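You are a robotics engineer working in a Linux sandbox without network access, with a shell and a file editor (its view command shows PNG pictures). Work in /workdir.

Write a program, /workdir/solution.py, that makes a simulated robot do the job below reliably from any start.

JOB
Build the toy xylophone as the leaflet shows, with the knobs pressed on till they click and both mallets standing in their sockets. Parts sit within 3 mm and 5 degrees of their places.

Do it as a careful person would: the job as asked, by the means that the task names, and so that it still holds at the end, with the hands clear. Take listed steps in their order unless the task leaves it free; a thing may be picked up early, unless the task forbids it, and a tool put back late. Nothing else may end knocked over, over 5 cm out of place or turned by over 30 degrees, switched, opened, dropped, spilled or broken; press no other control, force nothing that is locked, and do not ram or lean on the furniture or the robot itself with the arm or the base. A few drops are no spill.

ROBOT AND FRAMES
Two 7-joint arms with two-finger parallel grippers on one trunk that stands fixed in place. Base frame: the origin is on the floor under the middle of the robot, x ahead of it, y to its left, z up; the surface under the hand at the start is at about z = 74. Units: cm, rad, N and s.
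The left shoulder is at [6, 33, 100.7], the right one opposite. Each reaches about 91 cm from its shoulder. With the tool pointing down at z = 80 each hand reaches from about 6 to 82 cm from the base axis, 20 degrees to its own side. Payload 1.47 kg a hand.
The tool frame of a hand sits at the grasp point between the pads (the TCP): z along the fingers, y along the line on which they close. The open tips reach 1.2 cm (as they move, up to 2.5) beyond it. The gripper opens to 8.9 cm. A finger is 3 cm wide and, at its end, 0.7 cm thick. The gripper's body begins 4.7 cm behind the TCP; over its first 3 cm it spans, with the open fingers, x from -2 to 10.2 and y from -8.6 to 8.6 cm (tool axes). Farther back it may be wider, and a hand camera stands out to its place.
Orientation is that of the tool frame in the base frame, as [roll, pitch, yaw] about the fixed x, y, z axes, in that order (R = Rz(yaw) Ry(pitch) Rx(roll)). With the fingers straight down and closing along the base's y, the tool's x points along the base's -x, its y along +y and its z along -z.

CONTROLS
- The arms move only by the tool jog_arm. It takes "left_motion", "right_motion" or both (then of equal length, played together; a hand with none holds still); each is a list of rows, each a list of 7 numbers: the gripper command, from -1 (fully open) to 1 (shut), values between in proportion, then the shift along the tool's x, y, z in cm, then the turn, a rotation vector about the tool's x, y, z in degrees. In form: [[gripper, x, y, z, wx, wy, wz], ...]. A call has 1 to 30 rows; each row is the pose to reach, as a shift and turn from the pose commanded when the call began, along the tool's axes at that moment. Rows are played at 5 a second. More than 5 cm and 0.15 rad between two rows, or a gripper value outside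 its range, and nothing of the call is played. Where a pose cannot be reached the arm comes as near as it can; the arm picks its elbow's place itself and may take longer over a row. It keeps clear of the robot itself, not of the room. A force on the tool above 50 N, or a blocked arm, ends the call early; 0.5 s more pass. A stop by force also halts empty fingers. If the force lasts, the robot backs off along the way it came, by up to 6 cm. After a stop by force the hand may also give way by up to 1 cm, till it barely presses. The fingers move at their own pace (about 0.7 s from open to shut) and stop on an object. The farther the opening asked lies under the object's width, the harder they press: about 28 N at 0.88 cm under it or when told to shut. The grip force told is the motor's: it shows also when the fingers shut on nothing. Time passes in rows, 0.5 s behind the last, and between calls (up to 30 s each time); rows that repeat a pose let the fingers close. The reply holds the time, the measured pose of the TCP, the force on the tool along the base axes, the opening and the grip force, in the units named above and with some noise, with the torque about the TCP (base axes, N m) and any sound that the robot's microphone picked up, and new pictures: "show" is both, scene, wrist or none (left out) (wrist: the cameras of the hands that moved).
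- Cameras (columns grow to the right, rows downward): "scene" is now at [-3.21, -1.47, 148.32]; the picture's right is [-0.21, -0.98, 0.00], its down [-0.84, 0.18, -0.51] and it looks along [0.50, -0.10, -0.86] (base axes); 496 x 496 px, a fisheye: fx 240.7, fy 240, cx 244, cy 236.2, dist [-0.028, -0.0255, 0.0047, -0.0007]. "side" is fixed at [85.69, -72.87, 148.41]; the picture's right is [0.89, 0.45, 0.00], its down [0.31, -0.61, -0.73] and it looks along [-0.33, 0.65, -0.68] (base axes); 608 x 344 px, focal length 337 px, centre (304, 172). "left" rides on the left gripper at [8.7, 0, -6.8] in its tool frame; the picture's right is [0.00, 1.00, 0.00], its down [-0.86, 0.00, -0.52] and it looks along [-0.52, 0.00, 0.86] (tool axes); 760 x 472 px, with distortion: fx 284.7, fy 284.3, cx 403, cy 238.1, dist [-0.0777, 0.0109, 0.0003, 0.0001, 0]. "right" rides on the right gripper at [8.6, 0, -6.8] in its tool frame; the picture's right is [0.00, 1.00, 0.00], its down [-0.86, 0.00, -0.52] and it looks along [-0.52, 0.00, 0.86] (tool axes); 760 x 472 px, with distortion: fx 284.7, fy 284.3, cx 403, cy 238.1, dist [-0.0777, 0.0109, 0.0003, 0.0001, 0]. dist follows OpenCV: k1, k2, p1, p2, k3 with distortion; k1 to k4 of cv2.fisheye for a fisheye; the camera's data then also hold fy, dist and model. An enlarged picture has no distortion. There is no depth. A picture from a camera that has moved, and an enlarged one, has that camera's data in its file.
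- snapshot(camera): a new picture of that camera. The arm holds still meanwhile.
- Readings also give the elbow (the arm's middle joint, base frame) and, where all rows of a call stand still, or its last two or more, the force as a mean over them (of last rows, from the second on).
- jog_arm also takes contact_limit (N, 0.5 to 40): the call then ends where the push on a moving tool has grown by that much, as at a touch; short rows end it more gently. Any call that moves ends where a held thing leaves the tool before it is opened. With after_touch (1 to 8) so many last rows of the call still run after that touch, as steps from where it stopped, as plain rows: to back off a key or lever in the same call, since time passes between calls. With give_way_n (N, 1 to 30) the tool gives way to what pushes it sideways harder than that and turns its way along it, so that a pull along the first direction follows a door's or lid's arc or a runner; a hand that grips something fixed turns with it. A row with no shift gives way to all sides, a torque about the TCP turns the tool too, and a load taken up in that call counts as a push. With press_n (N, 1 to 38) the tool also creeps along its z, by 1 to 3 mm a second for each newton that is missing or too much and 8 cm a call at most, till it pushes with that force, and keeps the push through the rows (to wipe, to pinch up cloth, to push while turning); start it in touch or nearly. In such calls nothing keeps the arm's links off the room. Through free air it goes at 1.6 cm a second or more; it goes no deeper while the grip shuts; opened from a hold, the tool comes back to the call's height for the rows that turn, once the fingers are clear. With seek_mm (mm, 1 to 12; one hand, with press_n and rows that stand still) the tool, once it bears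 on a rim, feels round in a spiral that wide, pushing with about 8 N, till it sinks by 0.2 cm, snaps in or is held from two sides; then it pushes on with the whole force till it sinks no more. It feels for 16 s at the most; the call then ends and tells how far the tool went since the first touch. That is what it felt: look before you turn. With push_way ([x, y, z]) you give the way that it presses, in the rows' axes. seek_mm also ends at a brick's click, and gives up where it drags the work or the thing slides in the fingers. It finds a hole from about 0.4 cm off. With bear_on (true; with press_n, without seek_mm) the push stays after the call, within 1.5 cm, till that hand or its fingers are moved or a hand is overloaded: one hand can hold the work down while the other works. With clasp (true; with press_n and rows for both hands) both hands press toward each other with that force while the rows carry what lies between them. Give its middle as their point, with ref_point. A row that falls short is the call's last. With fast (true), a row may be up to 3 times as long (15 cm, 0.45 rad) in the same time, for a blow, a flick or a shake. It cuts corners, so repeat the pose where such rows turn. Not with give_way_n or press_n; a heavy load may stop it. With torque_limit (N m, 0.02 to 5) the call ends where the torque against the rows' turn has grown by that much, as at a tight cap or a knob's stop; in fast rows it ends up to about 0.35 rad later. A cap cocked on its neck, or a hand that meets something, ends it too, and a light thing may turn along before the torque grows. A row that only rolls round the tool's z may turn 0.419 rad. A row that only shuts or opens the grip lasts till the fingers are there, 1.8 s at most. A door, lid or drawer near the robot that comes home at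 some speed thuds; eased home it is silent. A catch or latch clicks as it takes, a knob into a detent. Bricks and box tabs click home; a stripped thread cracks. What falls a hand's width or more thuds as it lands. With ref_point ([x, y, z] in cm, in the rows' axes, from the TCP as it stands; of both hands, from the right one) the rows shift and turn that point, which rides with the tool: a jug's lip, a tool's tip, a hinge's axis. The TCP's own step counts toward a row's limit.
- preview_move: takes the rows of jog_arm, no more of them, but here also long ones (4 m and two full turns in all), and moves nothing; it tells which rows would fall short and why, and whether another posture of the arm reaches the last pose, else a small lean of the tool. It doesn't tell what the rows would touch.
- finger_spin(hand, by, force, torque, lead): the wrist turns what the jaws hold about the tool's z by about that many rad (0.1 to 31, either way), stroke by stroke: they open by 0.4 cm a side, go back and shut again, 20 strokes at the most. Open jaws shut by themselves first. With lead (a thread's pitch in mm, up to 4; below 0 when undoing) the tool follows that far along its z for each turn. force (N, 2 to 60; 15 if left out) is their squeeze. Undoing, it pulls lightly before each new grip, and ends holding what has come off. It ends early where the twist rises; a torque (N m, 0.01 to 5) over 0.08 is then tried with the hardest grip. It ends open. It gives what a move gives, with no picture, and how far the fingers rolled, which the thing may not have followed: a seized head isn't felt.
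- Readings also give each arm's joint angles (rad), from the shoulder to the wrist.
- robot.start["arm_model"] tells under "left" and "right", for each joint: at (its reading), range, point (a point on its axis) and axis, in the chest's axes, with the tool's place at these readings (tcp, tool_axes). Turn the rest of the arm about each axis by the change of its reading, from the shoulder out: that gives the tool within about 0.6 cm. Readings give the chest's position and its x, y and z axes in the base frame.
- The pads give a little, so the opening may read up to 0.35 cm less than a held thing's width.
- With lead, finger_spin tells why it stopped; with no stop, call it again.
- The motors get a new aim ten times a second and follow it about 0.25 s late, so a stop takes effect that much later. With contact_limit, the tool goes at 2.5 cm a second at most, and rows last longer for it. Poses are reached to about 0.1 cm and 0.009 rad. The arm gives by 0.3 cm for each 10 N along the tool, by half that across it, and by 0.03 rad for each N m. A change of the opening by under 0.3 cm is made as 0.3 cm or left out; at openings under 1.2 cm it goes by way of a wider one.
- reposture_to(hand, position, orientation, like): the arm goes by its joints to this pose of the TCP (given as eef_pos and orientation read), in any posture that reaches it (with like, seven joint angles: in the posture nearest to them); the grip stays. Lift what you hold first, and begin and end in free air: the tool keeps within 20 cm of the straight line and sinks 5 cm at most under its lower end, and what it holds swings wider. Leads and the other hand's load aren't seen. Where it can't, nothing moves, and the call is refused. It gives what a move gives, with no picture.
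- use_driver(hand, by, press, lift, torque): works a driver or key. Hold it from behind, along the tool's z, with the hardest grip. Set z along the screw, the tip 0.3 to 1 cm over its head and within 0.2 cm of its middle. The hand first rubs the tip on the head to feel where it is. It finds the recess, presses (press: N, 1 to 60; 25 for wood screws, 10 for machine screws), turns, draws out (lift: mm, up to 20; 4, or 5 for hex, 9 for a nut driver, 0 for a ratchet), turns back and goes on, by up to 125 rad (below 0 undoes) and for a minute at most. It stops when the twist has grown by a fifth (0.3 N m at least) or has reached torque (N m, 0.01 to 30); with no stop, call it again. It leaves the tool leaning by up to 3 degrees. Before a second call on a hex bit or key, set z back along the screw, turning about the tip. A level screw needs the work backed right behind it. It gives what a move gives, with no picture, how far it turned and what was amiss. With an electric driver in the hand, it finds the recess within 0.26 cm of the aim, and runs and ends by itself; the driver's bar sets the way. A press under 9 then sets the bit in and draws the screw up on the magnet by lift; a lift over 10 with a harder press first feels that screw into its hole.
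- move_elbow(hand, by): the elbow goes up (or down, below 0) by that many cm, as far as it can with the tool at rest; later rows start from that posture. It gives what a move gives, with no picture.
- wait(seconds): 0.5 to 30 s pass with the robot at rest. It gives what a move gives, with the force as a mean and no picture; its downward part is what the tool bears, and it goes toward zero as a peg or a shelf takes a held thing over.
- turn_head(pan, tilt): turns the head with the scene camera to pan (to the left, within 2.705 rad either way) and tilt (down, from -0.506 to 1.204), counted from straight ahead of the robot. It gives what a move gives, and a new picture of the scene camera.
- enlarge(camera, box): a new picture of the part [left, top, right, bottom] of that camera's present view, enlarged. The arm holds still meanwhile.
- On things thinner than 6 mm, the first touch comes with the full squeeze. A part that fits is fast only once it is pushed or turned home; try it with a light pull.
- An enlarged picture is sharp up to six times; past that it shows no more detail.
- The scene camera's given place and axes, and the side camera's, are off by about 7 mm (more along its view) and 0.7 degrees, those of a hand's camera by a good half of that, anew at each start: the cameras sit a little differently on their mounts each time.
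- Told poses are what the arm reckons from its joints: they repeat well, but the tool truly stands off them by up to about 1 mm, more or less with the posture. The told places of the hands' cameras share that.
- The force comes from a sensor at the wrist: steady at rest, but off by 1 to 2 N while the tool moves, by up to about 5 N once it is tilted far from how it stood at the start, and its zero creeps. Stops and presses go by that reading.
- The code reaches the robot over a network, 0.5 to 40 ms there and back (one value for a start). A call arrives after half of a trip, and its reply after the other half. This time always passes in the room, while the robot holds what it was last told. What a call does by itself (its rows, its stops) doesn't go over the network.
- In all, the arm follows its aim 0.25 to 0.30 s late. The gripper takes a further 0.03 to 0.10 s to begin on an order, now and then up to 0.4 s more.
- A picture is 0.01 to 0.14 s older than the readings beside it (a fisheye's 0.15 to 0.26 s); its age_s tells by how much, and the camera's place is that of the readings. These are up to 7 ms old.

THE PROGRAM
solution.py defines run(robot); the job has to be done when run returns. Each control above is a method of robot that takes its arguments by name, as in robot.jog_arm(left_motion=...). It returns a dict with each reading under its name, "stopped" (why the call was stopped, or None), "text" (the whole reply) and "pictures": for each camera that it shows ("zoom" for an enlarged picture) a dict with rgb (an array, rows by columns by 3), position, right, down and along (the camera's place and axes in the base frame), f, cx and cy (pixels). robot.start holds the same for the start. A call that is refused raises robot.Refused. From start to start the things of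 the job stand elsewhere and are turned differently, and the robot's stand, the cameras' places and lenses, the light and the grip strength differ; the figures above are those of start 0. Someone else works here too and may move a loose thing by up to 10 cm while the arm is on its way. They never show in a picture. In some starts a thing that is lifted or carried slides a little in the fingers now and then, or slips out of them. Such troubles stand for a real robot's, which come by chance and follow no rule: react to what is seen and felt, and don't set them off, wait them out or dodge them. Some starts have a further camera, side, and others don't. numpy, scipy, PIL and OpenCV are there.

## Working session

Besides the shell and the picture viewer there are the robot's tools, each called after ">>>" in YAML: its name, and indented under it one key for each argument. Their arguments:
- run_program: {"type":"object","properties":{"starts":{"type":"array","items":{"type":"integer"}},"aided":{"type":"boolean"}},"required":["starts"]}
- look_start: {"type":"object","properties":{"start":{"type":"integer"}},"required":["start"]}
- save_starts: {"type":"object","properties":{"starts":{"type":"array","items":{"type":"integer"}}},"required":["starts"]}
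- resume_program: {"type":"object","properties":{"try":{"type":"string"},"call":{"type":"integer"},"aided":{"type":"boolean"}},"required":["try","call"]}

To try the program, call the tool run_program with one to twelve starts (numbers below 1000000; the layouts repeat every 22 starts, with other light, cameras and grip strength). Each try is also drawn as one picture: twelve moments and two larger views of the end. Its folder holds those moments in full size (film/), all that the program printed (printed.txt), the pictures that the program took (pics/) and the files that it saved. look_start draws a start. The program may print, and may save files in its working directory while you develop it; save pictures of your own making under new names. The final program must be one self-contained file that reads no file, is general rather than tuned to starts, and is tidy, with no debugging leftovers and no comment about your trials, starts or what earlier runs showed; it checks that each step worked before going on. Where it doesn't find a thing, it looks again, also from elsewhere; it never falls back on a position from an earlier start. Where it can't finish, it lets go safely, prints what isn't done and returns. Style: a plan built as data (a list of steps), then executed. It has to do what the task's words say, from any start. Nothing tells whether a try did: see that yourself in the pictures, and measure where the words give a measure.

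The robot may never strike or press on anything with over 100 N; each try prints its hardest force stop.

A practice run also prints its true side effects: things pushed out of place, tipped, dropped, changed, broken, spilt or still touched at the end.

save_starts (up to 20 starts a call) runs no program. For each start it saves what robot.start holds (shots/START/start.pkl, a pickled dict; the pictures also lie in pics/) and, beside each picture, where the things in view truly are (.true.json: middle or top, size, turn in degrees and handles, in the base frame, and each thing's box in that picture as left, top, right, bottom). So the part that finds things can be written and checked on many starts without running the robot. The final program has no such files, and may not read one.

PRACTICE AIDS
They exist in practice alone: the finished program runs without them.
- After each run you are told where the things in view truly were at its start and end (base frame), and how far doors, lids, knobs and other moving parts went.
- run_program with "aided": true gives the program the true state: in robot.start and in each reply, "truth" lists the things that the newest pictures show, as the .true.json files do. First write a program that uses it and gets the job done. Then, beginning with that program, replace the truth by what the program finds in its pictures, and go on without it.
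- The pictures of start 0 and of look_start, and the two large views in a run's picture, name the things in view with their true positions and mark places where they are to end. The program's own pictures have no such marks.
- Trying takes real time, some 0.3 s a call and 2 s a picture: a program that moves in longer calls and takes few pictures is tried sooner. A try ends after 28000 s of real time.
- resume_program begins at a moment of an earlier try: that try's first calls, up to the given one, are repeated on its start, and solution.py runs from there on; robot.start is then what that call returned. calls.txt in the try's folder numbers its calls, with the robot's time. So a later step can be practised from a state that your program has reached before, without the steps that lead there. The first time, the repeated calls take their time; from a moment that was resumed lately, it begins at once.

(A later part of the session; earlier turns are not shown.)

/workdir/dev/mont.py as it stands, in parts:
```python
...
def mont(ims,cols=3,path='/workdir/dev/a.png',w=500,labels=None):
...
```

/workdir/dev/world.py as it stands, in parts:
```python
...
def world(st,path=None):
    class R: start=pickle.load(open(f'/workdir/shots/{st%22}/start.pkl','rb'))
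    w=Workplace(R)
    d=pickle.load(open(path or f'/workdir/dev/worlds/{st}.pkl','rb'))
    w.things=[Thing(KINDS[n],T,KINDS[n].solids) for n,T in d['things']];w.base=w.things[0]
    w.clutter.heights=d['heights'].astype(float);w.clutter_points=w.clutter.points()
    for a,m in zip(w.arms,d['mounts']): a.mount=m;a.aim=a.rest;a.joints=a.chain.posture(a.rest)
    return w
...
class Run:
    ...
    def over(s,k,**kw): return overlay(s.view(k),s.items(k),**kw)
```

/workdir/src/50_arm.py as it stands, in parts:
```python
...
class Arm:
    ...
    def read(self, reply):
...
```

```bash
cd /workdir && cat src/75_plan.py src/80_skill.py src/90_run.py
```

```text
# ---------------------------------------------------------------- choosing a way to carry a part

HOVER = 6.0                 # the height from which the hand looks at a part before it takes it
SIGHT = 3.0                 # the height over its posts at which a part is first lined up
SWIVELS = (0.0, 0.35, 0.7, -0.35)
SLACKS = (1.4, 0.8)         # how much wider than a part the fingers open to take it
RELEASE_SLACK = 0.7
LEAST_ROOM = 0.15
EASY = 9.0                  # a move that costs more is better made by way of a bare spot


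class Hold:
    """How the hand takes a part: poses of the tool in the frame of the part.

    A skewed hand turns the part as it shuts, from the pose `before` to the pose `after`."""

    def __init__(self, kind, cost, offset, pitch, roll=0.0, skew=0.0):
        tip, half = tip_of(kind.width), kind.width / 2
        T = pose(turn=(roll, 0, 0)) @ tool((0, 0, 0), 0, pitch)
        pad = apply(T, grid(np.linspace(-1.5, 1.5, 16), [0], np.linspace(tip - 4.2, tip, 22)))
        lowest = kind.grip[0] if not roll else 0.1 + (half + 0.68) * abs(np.sin(roll))
        lift = lowest - pad[:, 2].min()
        patch = pad[pad[:, 2] + lift < kind.grip[1]]
        T = shifted(T, (*-patch.mean(0)[:2], lift))
        self.before, self.after = (upright(offset, 0, 0, yaw) @ T for yaw in (skew, 0))
        self.span = kind.width / np.cos(skew) + (np.ptp(patch[:, 0]) + 0.4) * abs(np.tan(skew))
        self.cost = cost


def square_holds(kind):
    """Holds that are true enough to seat a part, and in which the camera sees an end of it."""
    holds = [Hold(kind, 0.25 * rank + 0.6 * (pitch / 15) ** 2, offset, pitch * DEG)
             for rank, offset in enumerate(kind.offsets) for pitch in (0, 10, 20, 30, 40)]
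    ends = [(s * (kind.bounds[1, 0] - 0.4), 0, kind.bounds[1, 2]) for s in SIDES]
    return [hold for hold in holds if kind.turns > 2 or any(
        -0.8 < down / along < 0.6 for _, down, along in apply(inv(hold.after @ CAMERA), ends))]


def rough_holds(kind):
    """Holds that will do to fetch a part from a far or cramped place."""
    long, holds = kind.turns == 2, []
    rolls = (0, 10, -10, 18, -18)[:5 if kind.width < 2 else 3] if long else (0,)
    for pitch, roll, skew in itertools.product(
            range(-20, 61, 10), rolls, (0, 12, -12, 24, -24, 36, -36, 48, -48) if long else (0,)):
        reach = long * (kind.bounds[1, 0] - 1.1 - kind.width / 2 * abs(np.tan(skew * DEG)))
        cost = (pitch / 35) ** 2 + abs(roll) / 4 + (abs(skew) / 10) ** 1.3
        holds += [Hold(kind, cost + abs(offset) / 4, offset, pitch * DEG, roll * DEG, skew * DEG)
                  for offset in np.linspace(-reach, reach, 2 * int(reach / 1.5) + 1)]
    return holds


@dataclass
class Move:
    """A way to carry a thing from the pose `start` to the pose `goal`."""
    cost: float
    arm: Arm
    hold: Hold
    thing: Thing
    start: np.ndarray
    opening: float
    goal: np.ndarray = None
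    step: Step = None
    swivel: float = 0.0

    @property
    def pick(self):
        return self.start @ self.hold.before

    @property
    def place(self):
        return raised(self.goal @ self.hold.after, self.step.drop)


def hand_cost(arm, obstacles, T, opening):
    """How awkward and how cramped a pose of the hand is; infinite where it is impossible."""
    strain = max(arm.chain.strain(T), arm.chain.strain(raised(T, HOVER)))
    if strain == np.inf:
        return strain
    room = obstacles.room(T, hand_solids(opening) + CAMERA_BODY)
    return strain + 1.2 / room if room > LEAST_ROOM else np.inf


def akin(A, B):
    distance, angle = apart(A, B)
    return distance < 2.5 and angle < 9 * DEG


class Planner:
    """Finds moves that the arms can make without touching anything, as things stand now."""

    def __init__(self, workplace):
        self.arms = workplace.arms
        self.obstacles = functools.lru_cache(maxsize=None)(workplace.obstacles)

    def picks(self, arm, hold, things):
        """The ways to take one of the things with this hold."""
        for thing in things:
            for T in thing.kind.alike(thing.pose):
                cost, opening = min(
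                    (hand_cost(arm, self.obstacles(arm), T @ hold.before, hold.span + slack) - slack,
                     hold.span + slack) for slack in SLACKS)
                if cost < np.inf:
                    yield Move(hold.cost + cost, arm, hold, thing, T, opening)

    def places(self, arm, hold, kind, goals, step):
        """The poses in which a part, so held, can be let go at one of the goals, with costs."""
        costs = [(hand_cost(arm, self.obstacles(arm), raised(T @ hold.after, step.drop),
                            kind.width + RELEASE_SLACK), T)
                 for goal in goals for T in kind.alike(goal)]
        return sorted((place for place in costs if place[0] < np.inf), key=lambda place: place[0])

    def moves(self, things, holds, goals, step):
        """Moves whose two ends are possible, the easiest first."""
        groups = [list(self.picks(arm, hold, things)) for arm in self.arms for hold in holds]
        groups = sorted(filter(None, groups), key=lambda picks: min(pick.cost for pick in picks))
        moves = [replace(pick, goal=goal, step=step,
                         cost=pick.cost + cost + 0.01 * norm(goal[:3, 3] - pick.thing.place))
                 for picks in groups[:40]
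                 for cost, goal in self.places(picks[0].arm, picks[0].hold, things[0].kind,
                                               goals, step)[:40]
                 for pick in picks]
        return sorted(moves, key=lambda move: move.cost)

    def rehearse(self, move):
        """Goes through a move in thought, and sets its swivel; tells the pose at which it fails."""
        arm, kind, pick, place = move.arm, move.thing.kind, move.pick, move.place
        hover, above = raised(pick, HOVER), raised(place, move.step.lead + SIGHT - move.step.drop)
        wide = hand_solids(move.opening) + CAMERA_BODY
        narrow = hand_solids(kind.width + RELEASE_SLACK) + CAMERA_BODY
        load = [kind.bulk.moved(inv(move.hold.after))]
        before, after = self.obstacles(arm), self.obstacles(arm, move.thing)
        if move.hold.span > kind.width and after.room(raised(pick, 0.3), load) < 0.3:
            return pick
        blame = pick
        for move.swivel in SWIVELS:
            q = before.reach(arm.chain, arm.chain.posture(arm.rest, move.swivel), arm.rest, hover,
                             wide)
            q = before.drive(arm.chain, q, [hover, pick, hover], wide, LEAST_ROOM)
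            blame = blame if q is None else place
            q = after.reach(arm.chain, q, hover, above, narrow + load)
            q = after.drive(arm.chain, q, [above, place, above], narrow, LEAST_ROOM)
            if after.reach(arm.chain, q, above, arm.rest, narrow) is not None:
                return None
        return blame

    def best(self, things, holds, goals, step):
        """The easiest move that takes one of the things to one of the goals, or None."""
        failed = []
        for move in self.moves(things, holds, goals, step)[:3000]:
            if not any(arm is move.arm and (akin(T, move.pick) or akin(T, move.place))
                       for arm, T in failed):
                failed.append((move.arm, self.rehearse(move)))
                if failed[-1][1] is None:
                    return move
                if len(failed) > 40:
                    break
        return None

    def spots(self, kind, seats, step):
        """Bare places on the table from which a part is easily brought to one of its seats."""
        ways = [(hold.cost + cost, arm, hold) for arm in self.arms for hold in square_holds(kind)
                for cost, _ in self.places(arm, hold, kind, seats, step)[:1]]
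        if not ways:
            return []
        _, arm, hold = min(ways, key=lambda way: way[0])
        obstacles, half = self.obstacles(arm), kind.bounds[1, 0]
        axis = grid(np.linspace(-half, half, 15), [0], [1])
        yaws = np.arange(6 if kind.turns == 2 else 1) * np.pi / 6
        spots = [upright(x, y, TABLE_Z, yaw)
                 for x, y, yaw in grid(np.arange(30, 72, 5), np.arange(-42, 43, 6), yaws)]
        return [T for T in spots if apply(T, axis)[:, 0].min() > 25
                and obstacles.tree.query(apply(T, axis))[0].min() > kind.width / 2 + 2.5
                and min(hand_cost(arm, obstacles, U @ hold.before, kind.width + SLACKS[0])
                        for U in kind.alike(T)[::max(kind.turns // 6, 1)]) < 1.8]

    def choose(self, things, seats, step):
        """The next move: a part to its seat, or else to a spot from which that is easier."""
        kind = step.kind
        direct = self.best(things, square_holds(kind), seats, step)
        fresh = [thing for thing in things if not (direct and thing.fetched)]
        if fresh and kind is not MALLET and (direct is None or direct.cost > EASY):
            return self.best(fresh, rough_holds(kind), self.spots(kind, seats, step),
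                             LAY_DOWN) or direct
        return direct


# ---------------------------------------------------------------- handling a part

WIDE_SEARCH = (24, 12, 6, 3, 2)
TOUCH = 3.0                 # N
CLEAR = 0.7                 # the height over its posts at which a part is lined up at last


def misfit(kind, A, B):
    """How far, on the level, the ends of a part lie apart in two poses."""
    ends = [(x, 0, 0) for x in kind.bounds[:, 0] * (kind.turns == 2)]
    return norm((apply(A, ends) - apply(B, ends))[:, :2], 1).max()


class Errand:
    """One move being made. `held` is the pose of the part in the frame of the tool."""

    def __init__(self, workplace, move):
        self.workplace, self.move = workplace, move
        self.arm, self.thing, self.kind = move.arm, move.thing, move.thing.kind
        self.seat = inv(workplace.base.pose) @ move.goal
        self.held = None

    def take(self):
        """Looks at the part from close by, grips it and lifts it."""
        workplace, move, arm, thing = self.workplace, self.move, self.arm, self.thing
        workplace.park(arm, move.swivel)
        arm.grip(move.opening)
        workplace.travel(arm, raised(move.pick, HOVER))
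        lean = 0.02 if self.kind is MALLET else 0.003
        part = resting(move.start, thing.solids, (1.5, 1.5, 0.05, lean, lean, 0.1))
        fit([arm.look()], [part], workplace.scene(thing), WIDE_SEARCH)
        log(" at pick", part.share, part.change * SHOW, part.doubt[:2])  #dbg
        if part.share < SURE:
            raise Trouble(f"the {self.kind.name} is not where it was")
        move.start = thing.pose = raised(part.pose, move.start[2, 3] - part.pose[2, 3])
        arm.glide(raised(move.pick, HOVER - 1))
        if arm.feel(move.pick, TOUCH + 1, 0.5) > 0.25:
            raise Trouble(f"the fingers met something beside the {self.kind.name}")
        arm.grip(0.0)
        self.held = inv(move.hold.after)
        log(" gap", arm.gap, arm.force)  #dbg
        self.check_grip()
        arm.glide(raised(move.pick, HOVER), 1.5)
        self.inspect()

    def check_grip(self):
        if not self.kind.width - 0.5 < self.arm.gap < self.move.hold.span + 0.3:
            raise Trouble(f"the fingers do not hold the {self.kind.name}")

    def inspect(self, *others):
        """Sees how the part lies in the fingers, and where other things are; gives its pose."""
        view = self.arm.look()
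        self.check_grip()
        guess = view.tool @ self.held
        pads = guess @ pose(apply(inv(self.held), (0, 0, tip_of(self.kind.width) - 0.5)))
        sway = 0.05 if self.kind is MALLET else 0.002
        scene = self.workplace.scene(self.thing, *[self.workplace.base] * len(others))
        part = Estimate(guess, (0.5, 0.15, 0.01, sway, sway, 0.02), self.thing.solids, pads)
        fit([view], [part, *others], scene, WIDE_SEARCH)
        slid = Estimate(guess, (1, 0.15, 0.3, 0.05, 0.15, 0.05), self.thing.solids, pads)
        fit([view], [slid], scene + [(other.pose, other.solids) for other in others], WIDE_SEARCH)
        log(" held", part.share, part.change * SHOW, "loose", slid.share, slid.change * SHOW, "true", true_change(self.kind, guess, pads), *[x for o in others for x in ("base", o.share, o.change[:3])])  #dbg
        if slid.share > part.share + 0.15:
            part, self.held = slid, inv(view.tool) @ slid.pose
        return part.pose

    def bring(self, T):
        """Carries the part to a pose."""
        self.workplace.travel(self.arm, T @ inv(self.held), self.thing,
                              [self.kind.bulk.moved(self.held)])

    def line_up(self):
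        """Holds the part just over its posts; gives the pose of the tool that seats it."""
        arm, base = self.arm, self.workplace.base
        for look in range(4):
            seen = resting(base.pose, base.solids, (1, 1, 0.1, 0.003, 0.003, 0.05))
            part = self.inspect(seen)
            if seen.share < SURE:
                raise Trouble("the base is not where it was")
            base.pose = upright(*seen.pose[:2, 3], TABLE_Z, yaw_of(seen.pose))
            seat = seen.pose @ self.seat
            if self.kind.turns > 2:
                seat = seat @ spun(yaw_of(inv(seat) @ part))
            home = seat @ inv(part) @ arm.aim
            error = misfit(self.kind, part, seat)
            log("   misfit", error, "height", part[2, 3] - seat[2, 3])  #dbg
            arm.glide(raised(home, self.move.step.lead + CLEAR))
            if look and error < 0.12:
                break
        return home

    def lower(self, home):
        """Lets the part down over its posts; tells whether it went onto them."""
        arm, step = self.arm, self.move.step
        goal = raised(home, step.drop)
        f0 = arm.force  #dbg
        short = arm.feel(goal, TOUCH, 0.2)
        log(" lower", short, arm.force - f0)  #dbg
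        if short + step.drop > step.lead - 0.45:
            return False
        if short > 0.1:
            short = arm.feel(goal, 10, 0.2)
            log(" lower", short, arm.force - f0)  #dbg
        return short < 0.3

    def press(self, home):
        arm = self.arm
        arm.feel(home, TOUCH, 0.15)
        log(" touch at", arm.measured[2, 3] - home[2, 3])  #dbg
        if arm.measured[2, 3] - home[2, 3] > self.move.step.lead - 0.12:
            return False
        for limit in (10, 20, 30, 40):
            arm.feel(raised(home, -1.5), limit, 0.1)
            log(" press", limit, arm.measured[2, 3] - home[2, 3], arm.force, arm.gap)  #dbg
            if "click" in arm.reply["text"]:
                break
        return True

    def let_go(self, rise):
        self.arm.grip(self.kind.width + RELEASE_SLACK)
        self.held = None
        self.arm.glide(raised(self.arm.aim, rise), 1.5)

    def put_in(self):
        """Puts the part into its seat, and sees that it sits there."""
        arm, base, step = self.arm, self.workplace.base, self.move.step
        self.bring(raised(base.pose @ self.seat, step.lead + SIGHT))
        for _ in range(3):
            home = self.line_up()
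            if (self.press if step.click else self.lower)(home):
                break
            arm.glide(raised(home, step.lead + CLEAR), 0.5)
        else:
            raise Trouble(f"the {self.kind.name} does not go into its seat")
        self.let_go(step.lead + SIGHT - step.drop)
        seen = resting(base.pose, base.solids, (1, 1, 0.1, 0.003, 0.003, 0.05))
        part = resting(base.pose @ self.seat, self.thing.solids, (0.5, 0.5, 0.5, 0.05, 0.05, 0.05))
        fit([arm.look()], [part, seen], self.workplace.scene(self.thing, base))
        log(" seated", part.share, twist(inv(seen.pose @ self.seat) @ part.pose) * SHOW, "base", seen.share, seen.change * SHOW)  #dbg
        off = twist(inv(seen.pose @ self.seat) @ part.pose)
        if part.share < 0.5 or norm(off[:2]) > 0.4 or off[2] > 0.5:
            self.thing.pose = part.pose
            raise Trouble(f"the {self.kind.name} does not sit right")
        self.workplace.things.remove(self.thing)
        self.workplace.seated.append((self.kind, self.seat))
        base.solids += [solid.moved(self.seat) for solid in self.thing.solids]

    def lay_down(self, goal):
        """Lays the part on the table."""
        place = raised(goal @ self.move.hold.after, 0.1)
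        self.workplace.travel(self.arm, raised(place, SIGHT + (self.kind is MALLET)), self.thing,
                              [self.kind.bulk.moved(self.held)])
        self.arm.feel(place, TOUCH, 0.4)
        self.let_go(SIGHT)
        self.thing.pose = goal

    def make(self):
        self.take()
        if self.move.step is LAY_DOWN:
            self.lay_down(self.move.goal)
            self.thing.fetched = True
        else:
            self.put_in()
        self.workplace.park(self.arm, self.move.swivel)

    def give_up(self):
        """Puts the part back if the hand still has it, and draws the hand clear."""
        arm = self.arm
        if self.held is not None and arm.gap > self.kind.width - 0.5:
            self.lay_down(self.move.start)
        elif arm.aim[2, 3] < self.move.pick[2, 3] + HOVER - 0.5:
            arm.grip(max(self.move.opening, arm.gap + RELEASE_SLACK))
            arm.glide(raised(arm.aim, HOVER), 1.5)


# ---------------------------------------------------------------- the job

PATIENCE = 5                # so many setbacks in one step, and the job is given up


def carry_out(workplace, step):
    """Fills the seats of one step, looking the table over anew after each setback."""
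    setbacks = 0
    while seats := workplace.free_seats(step):
        things = [thing for thing in workplace.things if thing.kind is step.kind]
        move = things and Planner(workplace).choose(things, seats, step)
        errand = move and Errand(workplace, move)
        try:
            if not errand:
                raise Trouble(f"no {step.kind.name} was found within reach")
            mark(workplace, move)  #dbg
            errand.make()
        except Trouble as trouble:
            log("TROUBLE", trouble); print(f"[{NOW[0]:.0f}]", trouble)  #dbg
            if errand:
                errand.give_up()
            setbacks += 1
            if setbacks == PATIENCE:
                raise
            workplace.look_again(setbacks - 1)


def run(robot):
    workplace = Workplace(robot)
    steps = list(PLAN)
    try:
        workplace.get_ready()
        while steps:
            carry_out(workplace, steps[0])
            del steps[0]
        print("The xylophone is built.")
    except (Trouble, robot.Refused) as trouble:
        print(f"Stopped: {trouble}. Not fitted:", ", ".join(step.kind.name for step in steps))
```

```bash
cd /workdir && cat dev/build.sh dev/hooks.py dev/run_b.py dev/ed.py dev/world.py dev/tplan.py dev/tdbg.py dev/slides.py dev/load.py
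```

```text
#!/bin/bash
# dev build: build.sh dev/run_x.py ; final: build.sh final
cd /workdir
if [ "$1" = final ]; then cat src/*.py | grep -v '#dbg$' > solution.py; else cat src/*.py dev/hooks.py $1 > solution.py; fi
python3 -m py_compile solution.py && wc -l solution.py; rm -rf __pycache__


import pickle, time
np.set_printoptions(precision=2, suppress=True, linewidth=200)
SHOTS, NOW, CALLS, MARKS = [], [0.0], [0], {}
SHOW = np.array([1, 1, 1, 57.3, 57.3, 57.3])
LOGF = open("log.txt", "w") if "OFFLINE" not in globals() else None
def log(*a):
    print(f"[{NOW[0]:.0f}|c{CALLS[0]}|s{len(SHOTS)-1}]", *[round(float(x), 2) if isinstance(x, (float, np.floating)) else x for x in a], flush=True, file=LOGF)
def note(arm, reply):
    NOW[0] = reply["time_s"]; CALLS[0] += NOW[0] > 0
    odd = [l for l in reply["text"].split("\n") if l and not l.startswith(("left_", "right_", "time_s", "chest", "head", "stopped", "truth")) and "picture" not in l and "joints allow" not in l]
    stop = reply["stopped"] or ""
    if "as much as was asked" in stop and len(stop) < 190: stop = ""
    if (stop or odd) and reply["time_s"] > 0: log("  !", arm.side, stop[:200], [o[:200] for o in odd], arm.force)
def true_change(kind, guess, frame):
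    truth = SHOTS[-1].get("truth")
    if not truth: return ""
    truth = truth["things"] if isinstance(truth, dict) else truth
    mid = apply(guess, kind.bounds.mean(0))
    near = min((t for t in truth if kind.name in t["name"]), key=lambda t: norm(t["centre"] - mid), default=None)
    if near is None or norm(near["centre"] - mid) > 8: return "-"
    return f"{(near['centre'] - mid) @ frame[:3, :3]} t{near['tilt']}"
def mark(w, move):
    log("MOVE", describe(move))
    MARKS[CALLS[0]] = dict(dump(w), seated=[(k.name, s) for k, s in w.seated], gains=[a.gain for a in w.arms], aims=[a.aim for a in w.arms], openings=[a.opening for a in w.arms], fetched=[t.fetched for t in w.things])
def keep(arm, picture):
    SHOTS.append(dict(side=arm.side, pic={k: v for k, v in picture.items() if k != "rgb"}, gap=arm.gap, gain=arm.gain, mount=arm.mount, q=arm.joints, aim=arm.aim, call=CALLS[0], truth=arm.reply.get("truth"), fits=[]))
def fitted(views, e):
    if len(views) == 1 and SHOTS and np.allclose(views[0].eye, (views[0].told @ SHOTS[-1]["mount"])[:3, 3]) and np.allclose(views[0].told[:3, 3], SHOTS[-1]["pic"]["position"]):
        name = next((k.name for k in (BASE, LEAFLET, HOLDER, *PARTS) if k.solids[0] is e.solids[0]), None)
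        SHOTS[-1]["fits"].append(dict(name=name, n=len(e.solids), guess=e.guess, pose=e.pose, share=e.share, frame=e.frame, spread=e.spread))
def dump(w):
    return dict(things=[(t.kind.name, t.pose) for t in w.things], heights=w.clutter.heights.astype(np.uint8), mounts=[a.mount for a in w.arms], joints=[a.joints for a in w.arms])
def describe(m):
    h=m.hold;y,p,r=tool_angles(h.after)/DEG;sk=yaw_of(h.before@inv(h.after))/DEG
    return f'{m.thing.kind.name} {m.arm.side[0]} c{m.cost:.0f} p{p:.0f} o{h.after[0,3]:.0f}'+(f' r{r:.0f}' if abs(r)>1 else '')+(f' k{sk:.0f}' if abs(sk)>1 else '')+(f' s{m.swivel}' if m.swivel else '')+f' {m.start[0,3]:.0f},{m.start[1,3]:.0f}'+(' LAY' if m.step is LAY_DOWN else '')+f' >{m.goal[0,3]:.0f},{m.goal[1,3]:.0f}'
_run = run
def run(robot):
    try: _run(robot)
    except Exception as t:
        import traceback; log(traceback.format_exc()); print("CRASH", repr(t))
    finally:
        pickle.dump(dict(shots=SHOTS, marks=MARKS), open("log.pkl", "wb"))
def sub(f,a,b):
    f='/workdir/'+f;s=open(f).read();assert s.count(a)==1,(f,s.count(a),a);open(f,'w').write(s.replace(a,b))
def between(f,a,b,new):
    f='/workdir/'+f;s=open(f).read();assert s.count(a)==1,(f,s.count(a),a);i=s.index(a);j=s.index(b,i+1) if b else len(s);open(f,'w').write(s[:i]+new+s[j:])
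exec(open('/workdir/dev/load.py').read())
KINDS={k.name:k for k in (BASE,LEAFLET,HOLDER,*PARTS)}
def world(st,path=None):
    class R: start=pickle.load(open(f'/workdir/shots/{st%22}/start.pkl','rb'))
    w=Workplace(R)
    d=pickle.load(open(path or f'/workdir/dev/worlds/{st}.pkl','rb'))
    w.things=[Thing(KINDS[n],T,KINDS[n].solids) for n,T in d['things']];w.base=w.things[0]
    w.clutter.heights=d['heights'].astype(float);w.clutter_points=w.clutter.points()
    for a,m in zip(w.arms,d['mounts']): a.mount=m;a.aim=a.rest;a.joints=a.chain.posture(a.rest)
    return w
def topview(things,cl,S=4):
    im=cv2.applyColorMap(np.uint8(np.clip(cl.heights.reshape(len(cl.XS),-1)[::-1,::-1]*10,0,255)),cv2.COLORMAP_BONE);im=cv2.resize(im,None,fx=S/2,fy=S/2,interpolation=0)
    for t in things:
        for s in t.solids:
            p=apply(t.pose,s.points);p=np.c_[(80-p[:,1])*S,(110-p[:,0])*S].astype(np.int32)
            cv2.polylines(im,[cv2.convexHull(p)],True,tuple(int(min(255,c*1.3+20)) for c in COLOURS.get(s.material,(200,200,200))),1)
    return im
def views_of(d):
    return [View(s['pic'],s['gain'],d['mounts'][s['side']=='right'],s['gap']) for s in d['shots']]
exec(open('/workdir/dev/viz.py').read())
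from PIL import Image
ASSEMBLY=list(BASE.solids)
class Run:
        s.path='/workdir/runs/'+path;s.d=pickle.load(open(s.path+'/log.pkl','rb'));s.shots=s.d['shots']
        s.files=sorted((f for f in glob.glob(s.path+'/pics/*.png') if not f.split('/')[-1].startswith('000')),key=lambda f:int(f.split('/')[-1].split('_')[0]))
    def view(s,k):
        h=s.shots[k];pic=dict(h['pic']);pic['rgb']=np.array(Image.open(s.files[k]).convert('RGB'))
        return View(pic,h['gain'],h['mount'],h['gap'])
    def solids(s,f):
        if f['name']!='base': return KINDS[f['name']].solids
        out=list(BASE.solids)
        for st in PLAN:
            for T in st.seats:
                if len(out)+len(st.kind.solids)<=f['n']+0: out+=[x.moved(T) for x in st.kind.solids]
                else: return out
        return out
    def items(s,k): return [(f['pose'],s.solids(f)) for f in s.shots[k]['fits']]
    def over(s,k,**kw): return overlay(s.view(k),s.items(k),**kw)
exec(open('/workdir/dev/world.py').read())
log=lambda *a:None
def describe(m):
    h=m.hold;y,p,r=tool_angles(h.after)/DEG;sk=yaw_of(h.before@inv(h.after))/DEG
    return f'{m.thing.kind.name[:4]} {m.arm.side[0]} c{m.cost:.0f} p{p:.0f} o{h.after[0,3]:.0f}'+(f' r{r:.0f}' if abs(r)>1 else '')+(f' k{sk:.0f}' if abs(sk)>1 else '')+(f' s{m.swivel}' if m.swivel else '')+(f' >{m.goal[0,3]:.0f},{m.goal[1,3]:.0f}' if m.step is LAY_DOWN else '')
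for st in map(int,sys.argv[1:]):
    w=world(st);out=[];t0=time.time();w.base.solids=list(w.base.solids)
    for step in PLAN:
        seats=list(step.seats);n=0
        while seats:
            things=[t for t in w.things if t.kind is step.kind];t1=time.time();n+=1
            m=Planner(w).choose(things,[w.base.pose@s for s in seats],step) if n<10 else None;t1=time.time()-t1
            if m is None: out.append(f'**{step.kind.name[:4]} NONE {t1:.0f}s');th=max(things,key=lambda t:t.place[0]);k=0
            else:
                th=m.thing;k=int(np.argmin([norm((w.base.pose@s)[:3,3]-m.goal[:3,3]) for s in seats]))
                if m.cost>7 or m.step is LAY_DOWN or t1>5: out.append(describe(m)+(f' {t1:.0f}s' if t1>5 else ''))
                if m.step is LAY_DOWN: th.pose=m.goal;th.fetched=True;continue
            w.things.remove(th);s=seats.pop(k);w.base.solids+=[x.moved(s) for x in step.kind.solids]
    print(st,f'{time.time()-t0:.0f}s',' | '.join(out),flush=True)
exec(open('/workdir/dev/world.py').read())
def upto(st,kind):
    w=world(st);w.base.solids=list(w.base.solids)
    for s in PLAN:
        if s.kind is kind: return w,s
        w.things=[t for t in w.things if t.kind is not s.kind];w.base.solids+=[x.moved(T) for T in s.seats for x in s.kind.solids]
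def why(ob,chain,q,poses,solids):
    for i,T in enumerate(poses):
        q=chain.follow(q,T)
        if q is None: return f'ik{i}/{len(poses)}'
        b=chain.balls(q);d,j=ob.tree.query(b[:,:3]);k=np.argmin(d-b[:,3])
        if d[k]-b[k,3]<.8: return f'ball{k} {i}/{len(poses)} {ob.points[j[k]]} q{q}'
        if ob.room(T,solids)<.15: return f'hand{i}/{len(poses)}'
    return q
if __name__=='__main__':
  for st,kind in((9,KNOB),(20,MALLET)):
    w,s=upto(st,kind);P=Planner(w);th=[t for t in w.things if t.kind is kind];print([t.place for t in th])
    for t in th:
      for m in P.moves([t],[w.base.pose@x for x in s.seats],s)[:1]:
        a=m.arm;pick=m.start@m.hold;ob=w.obstacles(a);print(st,a.side,m.cost,pick[:3,3],tool_angles(pick)/DEG,(m.goal@m.hold)[:3,3],tool_angles(m.goal@m.hold)/DEG,P.rehearse(m))
        for sw in SWIVELS:
            q=a.chain.posture(a.rest,sw);h=raised(pick,15)
            print('   ',sw,why(ob,a.chain,q,a.chain.line(a.rest,h)+a.chain.line(h,pick),hand_solids(m.opening)))
import sys,re,glob,numpy as np
for f in sorted(glob.glob(f'/workdir/runs/{sys.argv[1]}_start*/log.txt')):
    mv='';seq=[];out=[];base=[]
    def flush():
        if seq and max(abs(np.array([s[:3] for s in seq])).max(0)[[0,2]].max(),max(s[3] for s in seq)/8)>float(sys.argv[2]): out.append(mv+' '+' '.join(f'({s[0]:.2f},{s[2]:.2f},t{s[3]:.0f})' for s in seq))
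    for l in open(f):
        if 'MOVE' in l: flush();seq=[];mv=l.split(']')[0].split('|')[2]+' '+' '.join(l.split('MOVE')[1].split()[:7])
        m=re.search(r'true \[([^\]]*)\] t(\d+)',l)
        if m: seq.append([*map(float,m.group(1).split()),float(m.group(2))])
    flush();print(f.split('/')[3],len(out));[print('    ',o[:230]) for o in out[:9]]
import pickle,sys,glob,time,json
sys.path.insert(0,'/workdir/dev');from mont import mont
OFFLINE=1
exec(compile(''.join(open(f).read() for f in sorted(glob.glob('/workdir/src/*.py'))+['/workdir/dev/hooks.py']),'solution','exec'))
np.set_printoptions(precision=2,suppress=True,linewidth=200)
```

```bash
cd /workdir && ls runs | tail -30; grep -n "knob" runs/013_start0/log.txt | head -3; awk '/MOVE knob/{p=1} /MOVE mallet/{p=0} p' runs/013_start0/log.txt | cut -c1-260 | head -70
```

```text
008_start6
008_start7
008_start8
008_start9
009_start0
010_start0
010_start1
011_start1
011_start11
011_start12
011_start13
011_start15
011_start16
011_start18
011_start20
012_start11
012_start13
012_start3
013_start0
013_start1
013_start10
013_start14
013_start16
013_start17
013_start19
013_start2
013_start21
013_start6
013_start7
013_start9
139:[654|c336|s99] MOVE knob l c3 p0 o0 60,18 >57,7
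153:[699|c359|s104] MOVE knob l c3 p0 o0 69,39 >60,-1
168:[740|c382|s109] MOVE knob l c3 p0 o0 66,44 >34,-5
[654|c336|s99] MOVE knob l c3 p0 o0 60,18 >57,7
[660|c339|s100]  at pick 0.9 [ 0.08  0.11 -0.01  0.    0.    0.7 ] [0.02 0.04]
[665|c342|s100]  gap 1.76 [ 0.3 -0.5 -0.5]
[668|c344|s101]  held 0.48 [-0.03 -0.05 -0.   -0.    0.    0.01] loose 0.83 [-0.27 -0.05 -0.3   0.1   1.93  0.05] true [ 0.07 -0.03 -0.01] t0
[673|c346|s102]  held 0.82 [-0.01  0.01 -0.    0.    0.   -0.01] loose 0.79 [-0.06  0.   -0.06  0.06 -0.    0.05] true [0.26 0.   0.23] t2 base 0.81 [-0.04 -0.    0.07]
[673|c346|s102]    misfit 0.06 height 4.04
[676|c348|s103]  held 0.8 [-0.    0.   -0.   -0.    0.    0.01] loose 0.79 [-0.05  0.   -0.06 -0.08  0.05  0.08] true [ 0.23 -0.02  0.23] t2 base 0.81 [0.02 0.03 0.05]
[676|c348|s103]    misfit 0.04 height 1.66
[679|c350|s103]  touch at 0.61
[682|c351|s103]  press 10 0.57 [-0.7 -0.6  0.4] 1.73
[686|c352|s103]  press 20 -0.18 [-0.5 -0.6  0.9] 1.73
[689|c353|s103]  press 30 -0.23 [-11.3   3.4  22.1] 1.73
[690|c354|s103]  press 40 -0.24 [-11.5   3.4  21.9] 1.73
[694|c357|s104]  seated 0.84 [-0.13 -0.01 -0.01  0.04  0.25 -0.03] base 0.81 [ 0.04  0.    0.04  0.09  0.04 -0.06]
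[699|c359|s104] MOVE knob l c3 p0 o0 69,39 >60,-1
[705|c362|s105]  at pick 0.9 [ 0.07 -0.03 -0.01 -0.    0.    0.64] [0.04 0.03]
[710|c365|s105]  gap 1.81 [ 0.1 -0.7 -0.1]
[712|c367|s106]  held 0.5 [-0.   -0.04 -0.   -0.    0.    0.02] loose 0.87 [-0.21 -0.04 -0.27  0.22  4.59  0.02] true -
[717|c369|s107]  held 0.79 [-0.01 -0.01 -0.    0.    0.    0.01] loose 0.83 [-0.02 -0.01 -0.03  0.35  0.76  0.07] true - base 0.8 [0.04 0.02 0.09]
[717|c369|s107]    misfit 0.06 height 3.99
[720|c371|s108]  held 0.81 [ 0.   -0.01 -0.   -0.    0.    0.  ] loose 0.75 [-0.02 -0.   -0.04 -0.06  2.19  0.09] true - base 0.77 [ 0.03 -0.02  0.06]
[720|c371|s108]    misfit 0.01 height 1.69
[723|c373|s108]  touch at 0.59
[725|c374|s108]  press 10 0.39 [-3.1 -0.7  1. ] 1.81
[728|c375|s108]   ! left  ['heard: snap'] [-0.6 -1.2 -1.1]
[728|c375|s108]  press 20 -0.31 [-0.6 -1.2 -1.1] 1.81
[731|c376|s108]  press 30 -0.32 [-11.3   4.4  16.6] 1.76
[732|c377|s108]  press 40 -0.32 [-11.1   4.3  16.3] 1.76
[735|c380|s109]  seated 0.77 [-0.01 -0.   -0.05  0.42 -0.13  0.29] base 0.76 [ 0.02  0.    0.09 -0.16 -0.01 -0.12]
[740|c382|s109] MOVE knob l c3 p0 o0 66,44 >34,-5
[746|c385|s110]  at pick 0.9 [ 0.1  -0.   -0.01 -0.    0.    0.58] [0.04 0.03]
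[751|c388|s110]  gap 1.81 [ 0.  -0.7  0.1]
[754|c390|s111]  held 0.47 [-0.01 -0.05 -0.   -0.    0.    0.03] loose 0.87 [-0.23 -0.04 -0.29  0.23  4.54  0.06] true -
[760|c392|s112]  held 0.87 [-0.   -0.   -0.   -0.    0.    0.01] loose 0.87 [-0.04  0.   -0.05 -0.17  0.49 -0.02] true - base 0.74 [ 0.1  -0.03 -0.  ]
[760|c392|s112]    misfit 0.07 height 4.07
[762|c394|s113]  held 0.85 [-0.    0.   -0.    0.    0.    0.01] loose 0.81 [-0.    0.01 -0.02 -0.    1.76 -0.03] true - base 0.78 [-0.01  0.   -0.05]
[762|c394|s113]    misfit 0.04 height 1.72
[765|c396|s113]  touch at 0.84
[767|c397|s113]  press 10 0.83 [-0.4 -0.7 -0.3] 1.81
[771|c398|s113]   ! left  ['heard: snap'] [-2.9 -1.4 -1.3]
[771|c398|s113]  press 20 -0.12 [-2.9 -1.4 -1.3] 1.81
[774|c399|s113]  press 30 -0.51 [-9.9  9.5 21.4] 1.76
[775|c400|s113]  press 40 -0.51 [-10.1   9.8  21.7] 1.76
[779|c403|s114]  seated 0.88 [-0.22  0.01 -0.13  0.66  0.04  0.33] base 0.78 [ 0.05  0.09 -0.02 -0.07  0.09 -0.25]
[784|c405|s114] MOVE knob l c4 p10 o-0 75,34 >36,-10
[791|c408|s115]  at pick 0.86 [ 0.12  0.01 -0.01  0.    0.01 -0.51] [0.04 0.02]
[796|c411|s115]  gap 1.76 [-0.4 -0.8 -0.2]
[798|c413|s116]  held 0.69 [-0.01 -0.06 -0.   -0.    0.    0.01] loose 0.84 [-0.09 -0.04 -0.21 -0.06  4.    0.11] true -
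[804|c415|s117]  held 0.81 [-0.   -0.   -0.    0.    0.    0.02] loose 0.81 [-0.02 -0.01 -0.04  0.22  0.3   0.09] true - base 0.78 [0.05 0.11 0.02]
[804|c415|s117]    misfit 0.12 height 4.05
[806|c417|s118]  held 0.72 [-0.  0. -0. -0. -0. -0.] loose 0.76 [-0.01 -0.   -0.01  0.04 -0.13  0.02] true - base 0.77 [-0.02 -0.01 -0.01]
[806|c417|s118]    misfit 0.04 height 1.74
[810|c419|s118]  touch at 0.16
[812|c420|s118]  press 10 0.15 [-1.1 -1.   0.9] 1.81
[815|c421|s118]   ! left  ['heard: snap'] [-2.3 -0.6  1.4]
[815|c421|s118]  press 20 -0.04 [-2.3 -0.6  1.4] 1.81
[819|c422|s118]  press 30 -0.26 [-7.4  8.  22.5] 1.76
[820|c423|s118]  press 40 -0.28 [-7.4  7.7 22.5] 1.76
[824|c426|s119]  seated 0.88 [-0.15 -0.02 -0.16  0.32  0.27  0.01] base 0.77 [ 0.06  0.01  0.   -0.12 -0.03 -0.02]
```

```bash
cd /workdir && grep -h -B1 "does not sit right" runs/013_start*/log.txt | grep seated | cut -c1-200 | head -40; cat dev/viz.py dev/mont.py
```

```text
[532|c286|s85]  seated 0.92 [-0.03  0.04  0.6   0.08  0.84  0.02] base 0.73 [-0.01 -0.01 -0.    0.12  0.02 -0.01]
[671|c331|s96]  seated 0.96 [-0.05  0.03  0.52 -0.04  0.01 -0.05] base 0.67 [-0.01  0.01  0.03  0.04 -0.1   0.08]
[752|c374|s112]  seated 0.94 [-0.01  0.01  0.51 -0.22  0.37  0.15] base 0.72 [-0.01  0.03  0.06 -0.01 -0.04 -0.05]
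[833|c416|s127]  seated 0.94 [-0.04  0.01  0.54 -0.07  0.05 -0.08] base 0.72 [-0.03 -0.02  0.04  0.04 -0.09  0.12]
[1080|c544|s162]  seated 0.73 [ 0.64 -0.22 -0.17 -0.54 -0.08 -0.25] base 0.68 [-0.   -0.01  0.02  0.06 -0.03  0.09]
[446|c246|s72]  seated 0.86 [-0.   -0.08  0.99  0.33  1.1   0.03] base 0.64 [-0.04  0.02  0.02  0.09 -0.05 -0.21]
[557|c300|s90]  seated 0.96 [-0.   -0.02  0.54  0.16  0.06  0.16] base 0.76 [-0.   -0.02 -0.02 -0.18  0.07 -0.06]
[635|c340|s105]  seated 0.96 [ 0.02  0.01  0.52  0.07  0.36 -0.18] base 0.72 [ 0.03  0.01 -0.02 -0.09  0.05  0.07]
[897|c473|s141]  seated 0.22 [-0.06 -0.24 -0.04  0.55 -0.06 -0.19] base 0.87 [-0.01 -0.06  0.07  0.01 -0.02  0.22]
[1197|c640|s197]  seated 0.61 [ 0.58 -0.56 -0.2   0.29  0.26  0.2 ] base 0.72 [ 0.01 -0.04  0.02  0.04  0.1  -0.15]
[1286|c684|s212]  seated 0.11 [ 0.2   0.25 -0.2  -0.02  0.    0.02] base 0.83 [ 0.06  0.06  0.08  0.1   0.09 -0.05]
[495|c256|s73]  seated 0.96 [-0.01  0.06  0.59 -0.18  0.52 -0.11] base 0.66 [ 0.01 -0.    0.01 -0.05  0.01  0.01]
[576|c297|s88]  seated 0.96 [-0.01 -0.01  0.54 -0.19 -0.04  0.07] base 0.6 [ 0.01  0.03 -0.    0.02  0.07  0.08]
[659|c340|s103]  seated 0.95 [-0.    0.01  0.6  -0.2   0.71  0.  ] base 0.63 [-0.02  0.01  0.03  0.01 -0.02  0.04]
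[744|c384|s119]  seated 0.94 [ 0.01  0.03  0.55 -0.2   0.16 -0.11] base 0.62 [-0.04 -0.02  0.01  0.03  0.06  0.07]
[835|c433|s136]  seated 0.91 [ 0.    0.03  0.66 -0.18  0.96 -0.01] base 0.65 [ 0.01  0.02  0.04  0.02 -0.02  0.02]
[492|c257|s72]  seated 0.91 [ 0.03 -0.02  0.66  0.01  0.54 -0.07] base 0.87 [ 0.02  0.   -0.03 -0.01  0.02 -0.12]
[555|c288|s84]  seated 0.91 [-0.05  0.    0.62 -0.19  0.63  0.11] base 0.85 [-0.03  0.04  0.09 -0.02 -0.    0.03]
def overlay(v,items,scene=(),reach=3,S=3,crop=True,lines=False):
    im=cv2.resize(np.clip(v.rgb,0,255).astype(np.uint8),None,fx=S,fy=S,interpolation=cv2.INTER_CUBIC);allp=[]
    for T,sol in items:
        sc=list(scene)+[i for i in items if i[1] is not sol or i[0] is not T]
        for p in clear_outline(v,T,sol,sc,3.0 if len(sol)<5 else 5.0)[1]: cv2.circle(im,tuple(((p+.5)*S).astype(int)),1,(255,255,255),-1);allp.append(p)
        m=match(v,T,sol,sc,reach)
        for p,e,n in zip(v.project(apply(T,m.points)),m.errors(T),m.normals):
            q=((p+.5)*S).astype(int);cv2.line(im,tuple(q),tuple((q-n*e*S*5).astype(int)),(255,0,0),1);cv2.circle(im,tuple(q),1,(0,0,255),-1)
    if crop and allp:
        a=np.maximum(0,(np.min(allp,0)-15)*S).astype(int);b=((np.max(allp,0)+15)*S).astype(int);im=im[a[1]:b[1],a[0]:b[0]]
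    return im
def labelim(v):
    return np.array(list(COLOURS.values())+[(255,0,255)],np.uint8)[v.labels]
import numpy as np,cv2
def mont(ims,cols=3,path='/workdir/dev/a.png',w=500,labels=None):
    out=[]
    for k,im in enumerate(ims):
        h=int(w*472/760);s=min(w/im.shape[1],h/im.shape[0])
        r=cv2.resize(im,None,fx=s,fy=s,interpolation=cv2.INTER_AREA if s<1 else cv2.INTER_CUBIC);c=np.zeros((h,w,3),np.uint8);c[:min(h,r.shape[0]),:min(w,r.shape[1])]=r[:h,:w]
        if labels: cv2.putText(c,str(labels[k]),(3,16),0,.55,(255,255,0),2)
        out.append(c)
    while len(out)%cols: out.append(out[0]*0)
    cv2.imwrite(path,np.vstack([np.hstack(out[i:i+cols]) for i in range(0,len(out),cols)])[:,:,::-1])
```

```bash
cd /workdir && grep -B1 "does not sit right" runs/013_start*/log.txt | grep seated | cut -c1-60; cat > /tmp/t.py <<'E'
exec(open('/workdir/dev/world.py').read())
ims=[]
for r,k in (('013_start1',85),('013_start2',73),('013_start17',72),('013_start21',72)):
    R=Run(r)
    t=R.shots[k]['truth'];t=t['things'] if isinstance(t,dict) else t
    print(r,[(x['name'],x['centre'],x['tilt']) for x in t if 'keeper' in x['name']])
    print([(f['name'],f['pose'][:3,3],f['share']) for f in R.shots[k]['fits']])
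    ims.append(R.over(k))
mont(ims,2,w=900)
E
python3 /tmp/t.py
```

```text
runs/013_start1/log.txt-[532|c286|s85]  seated 0.92 [-0.03  
runs/013_start10/log.txt-[671|c331|s96]  seated 0.96 [-0.05 
runs/013_start10/log.txt-[752|c374|s112]  seated 0.94 [-0.01
runs/013_start10/log.txt-[833|c416|s127]  seated 0.94 [-0.04
runs/013_start10/log.txt-[1080|c544|s162]  seated 0.73 [ 0.6
runs/013_start17/log.txt-[446|c246|s72]  seated 0.86 [-0.   
runs/013_start19/log.txt-[557|c300|s90]  seated 0.96 [-0.   
runs/013_start19/log.txt-[635|c340|s105]  seated 0.96 [ 0.02
runs/013_start19/log.txt-[897|c473|s141]  seated 0.22 [-0.06
runs/013_start19/log.txt-[1197|c640|s197]  seated 0.61 [ 0.5
runs/013_start19/log.txt-[1286|c684|s212]  seated 0.11 [ 0.2
runs/013_start2/log.txt-[495|c256|s73]  seated 0.96 [-0.01  
runs/013_start2/log.txt-[576|c297|s88]  seated 0.96 [-0.01 -
runs/013_start2/log.txt-[659|c340|s103]  seated 0.95 [-0.   
runs/013_start2/log.txt-[744|c384|s119]  seated 0.94 [ 0.01 
runs/013_start2/log.txt-[835|c433|s136]  seated 0.91 [ 0.   
runs/013_start21/log.txt-[492|c257|s72]  seated 0.91 [ 0.03 
runs/013_start9/log.txt-[555|c288|s84]  seated 0.91 [-0.05  
013_start1 [('white keeper strip', [77.6, 8.1, 74.5], 0), ('white keeper strip', [52.2, -1.0, 79.0], 0)]
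[('keeper strip', array([52.27, -0.99, 79.1 ]), 0.9156118143459916), ('base', array([49.14, -3.15, 74.  ]), 0.7254901960784313)]
013_start2 [('white keeper strip', [73.9, 11.6, 74.5], 0), ('white keeper strip', [61.0, -2.0, 79.0], 0)]
[('keeper strip', array([61.05, -2.08, 79.09]), 0.9557522123893806), ('base', array([57.79, -4.04, 74.01]), 0.6602739726027397)]
013_start17 [('white keeper strip', [74.5, 14.0, 74.5], 0), ('white keeper strip', [53.6, -0.8, 79.0], 0)]
[('keeper strip', array([53.64, -0.85, 79.52]), 0.8553719008264463), ('base', array([50.35, -2.97, 74.02]), 0.6374622356495468)]
013_start21 [('white keeper strip', [72.1, 9.1, 74.5], 0), ('white keeper strip', [41.8, -8.3, 79.0], 0)]
[('keeper strip', array([41.87, -8.22, 79.13]), 0.9137931034482759), ('base', array([43.36, -4.66, 73.97]), 0.8703071672354948)]
```

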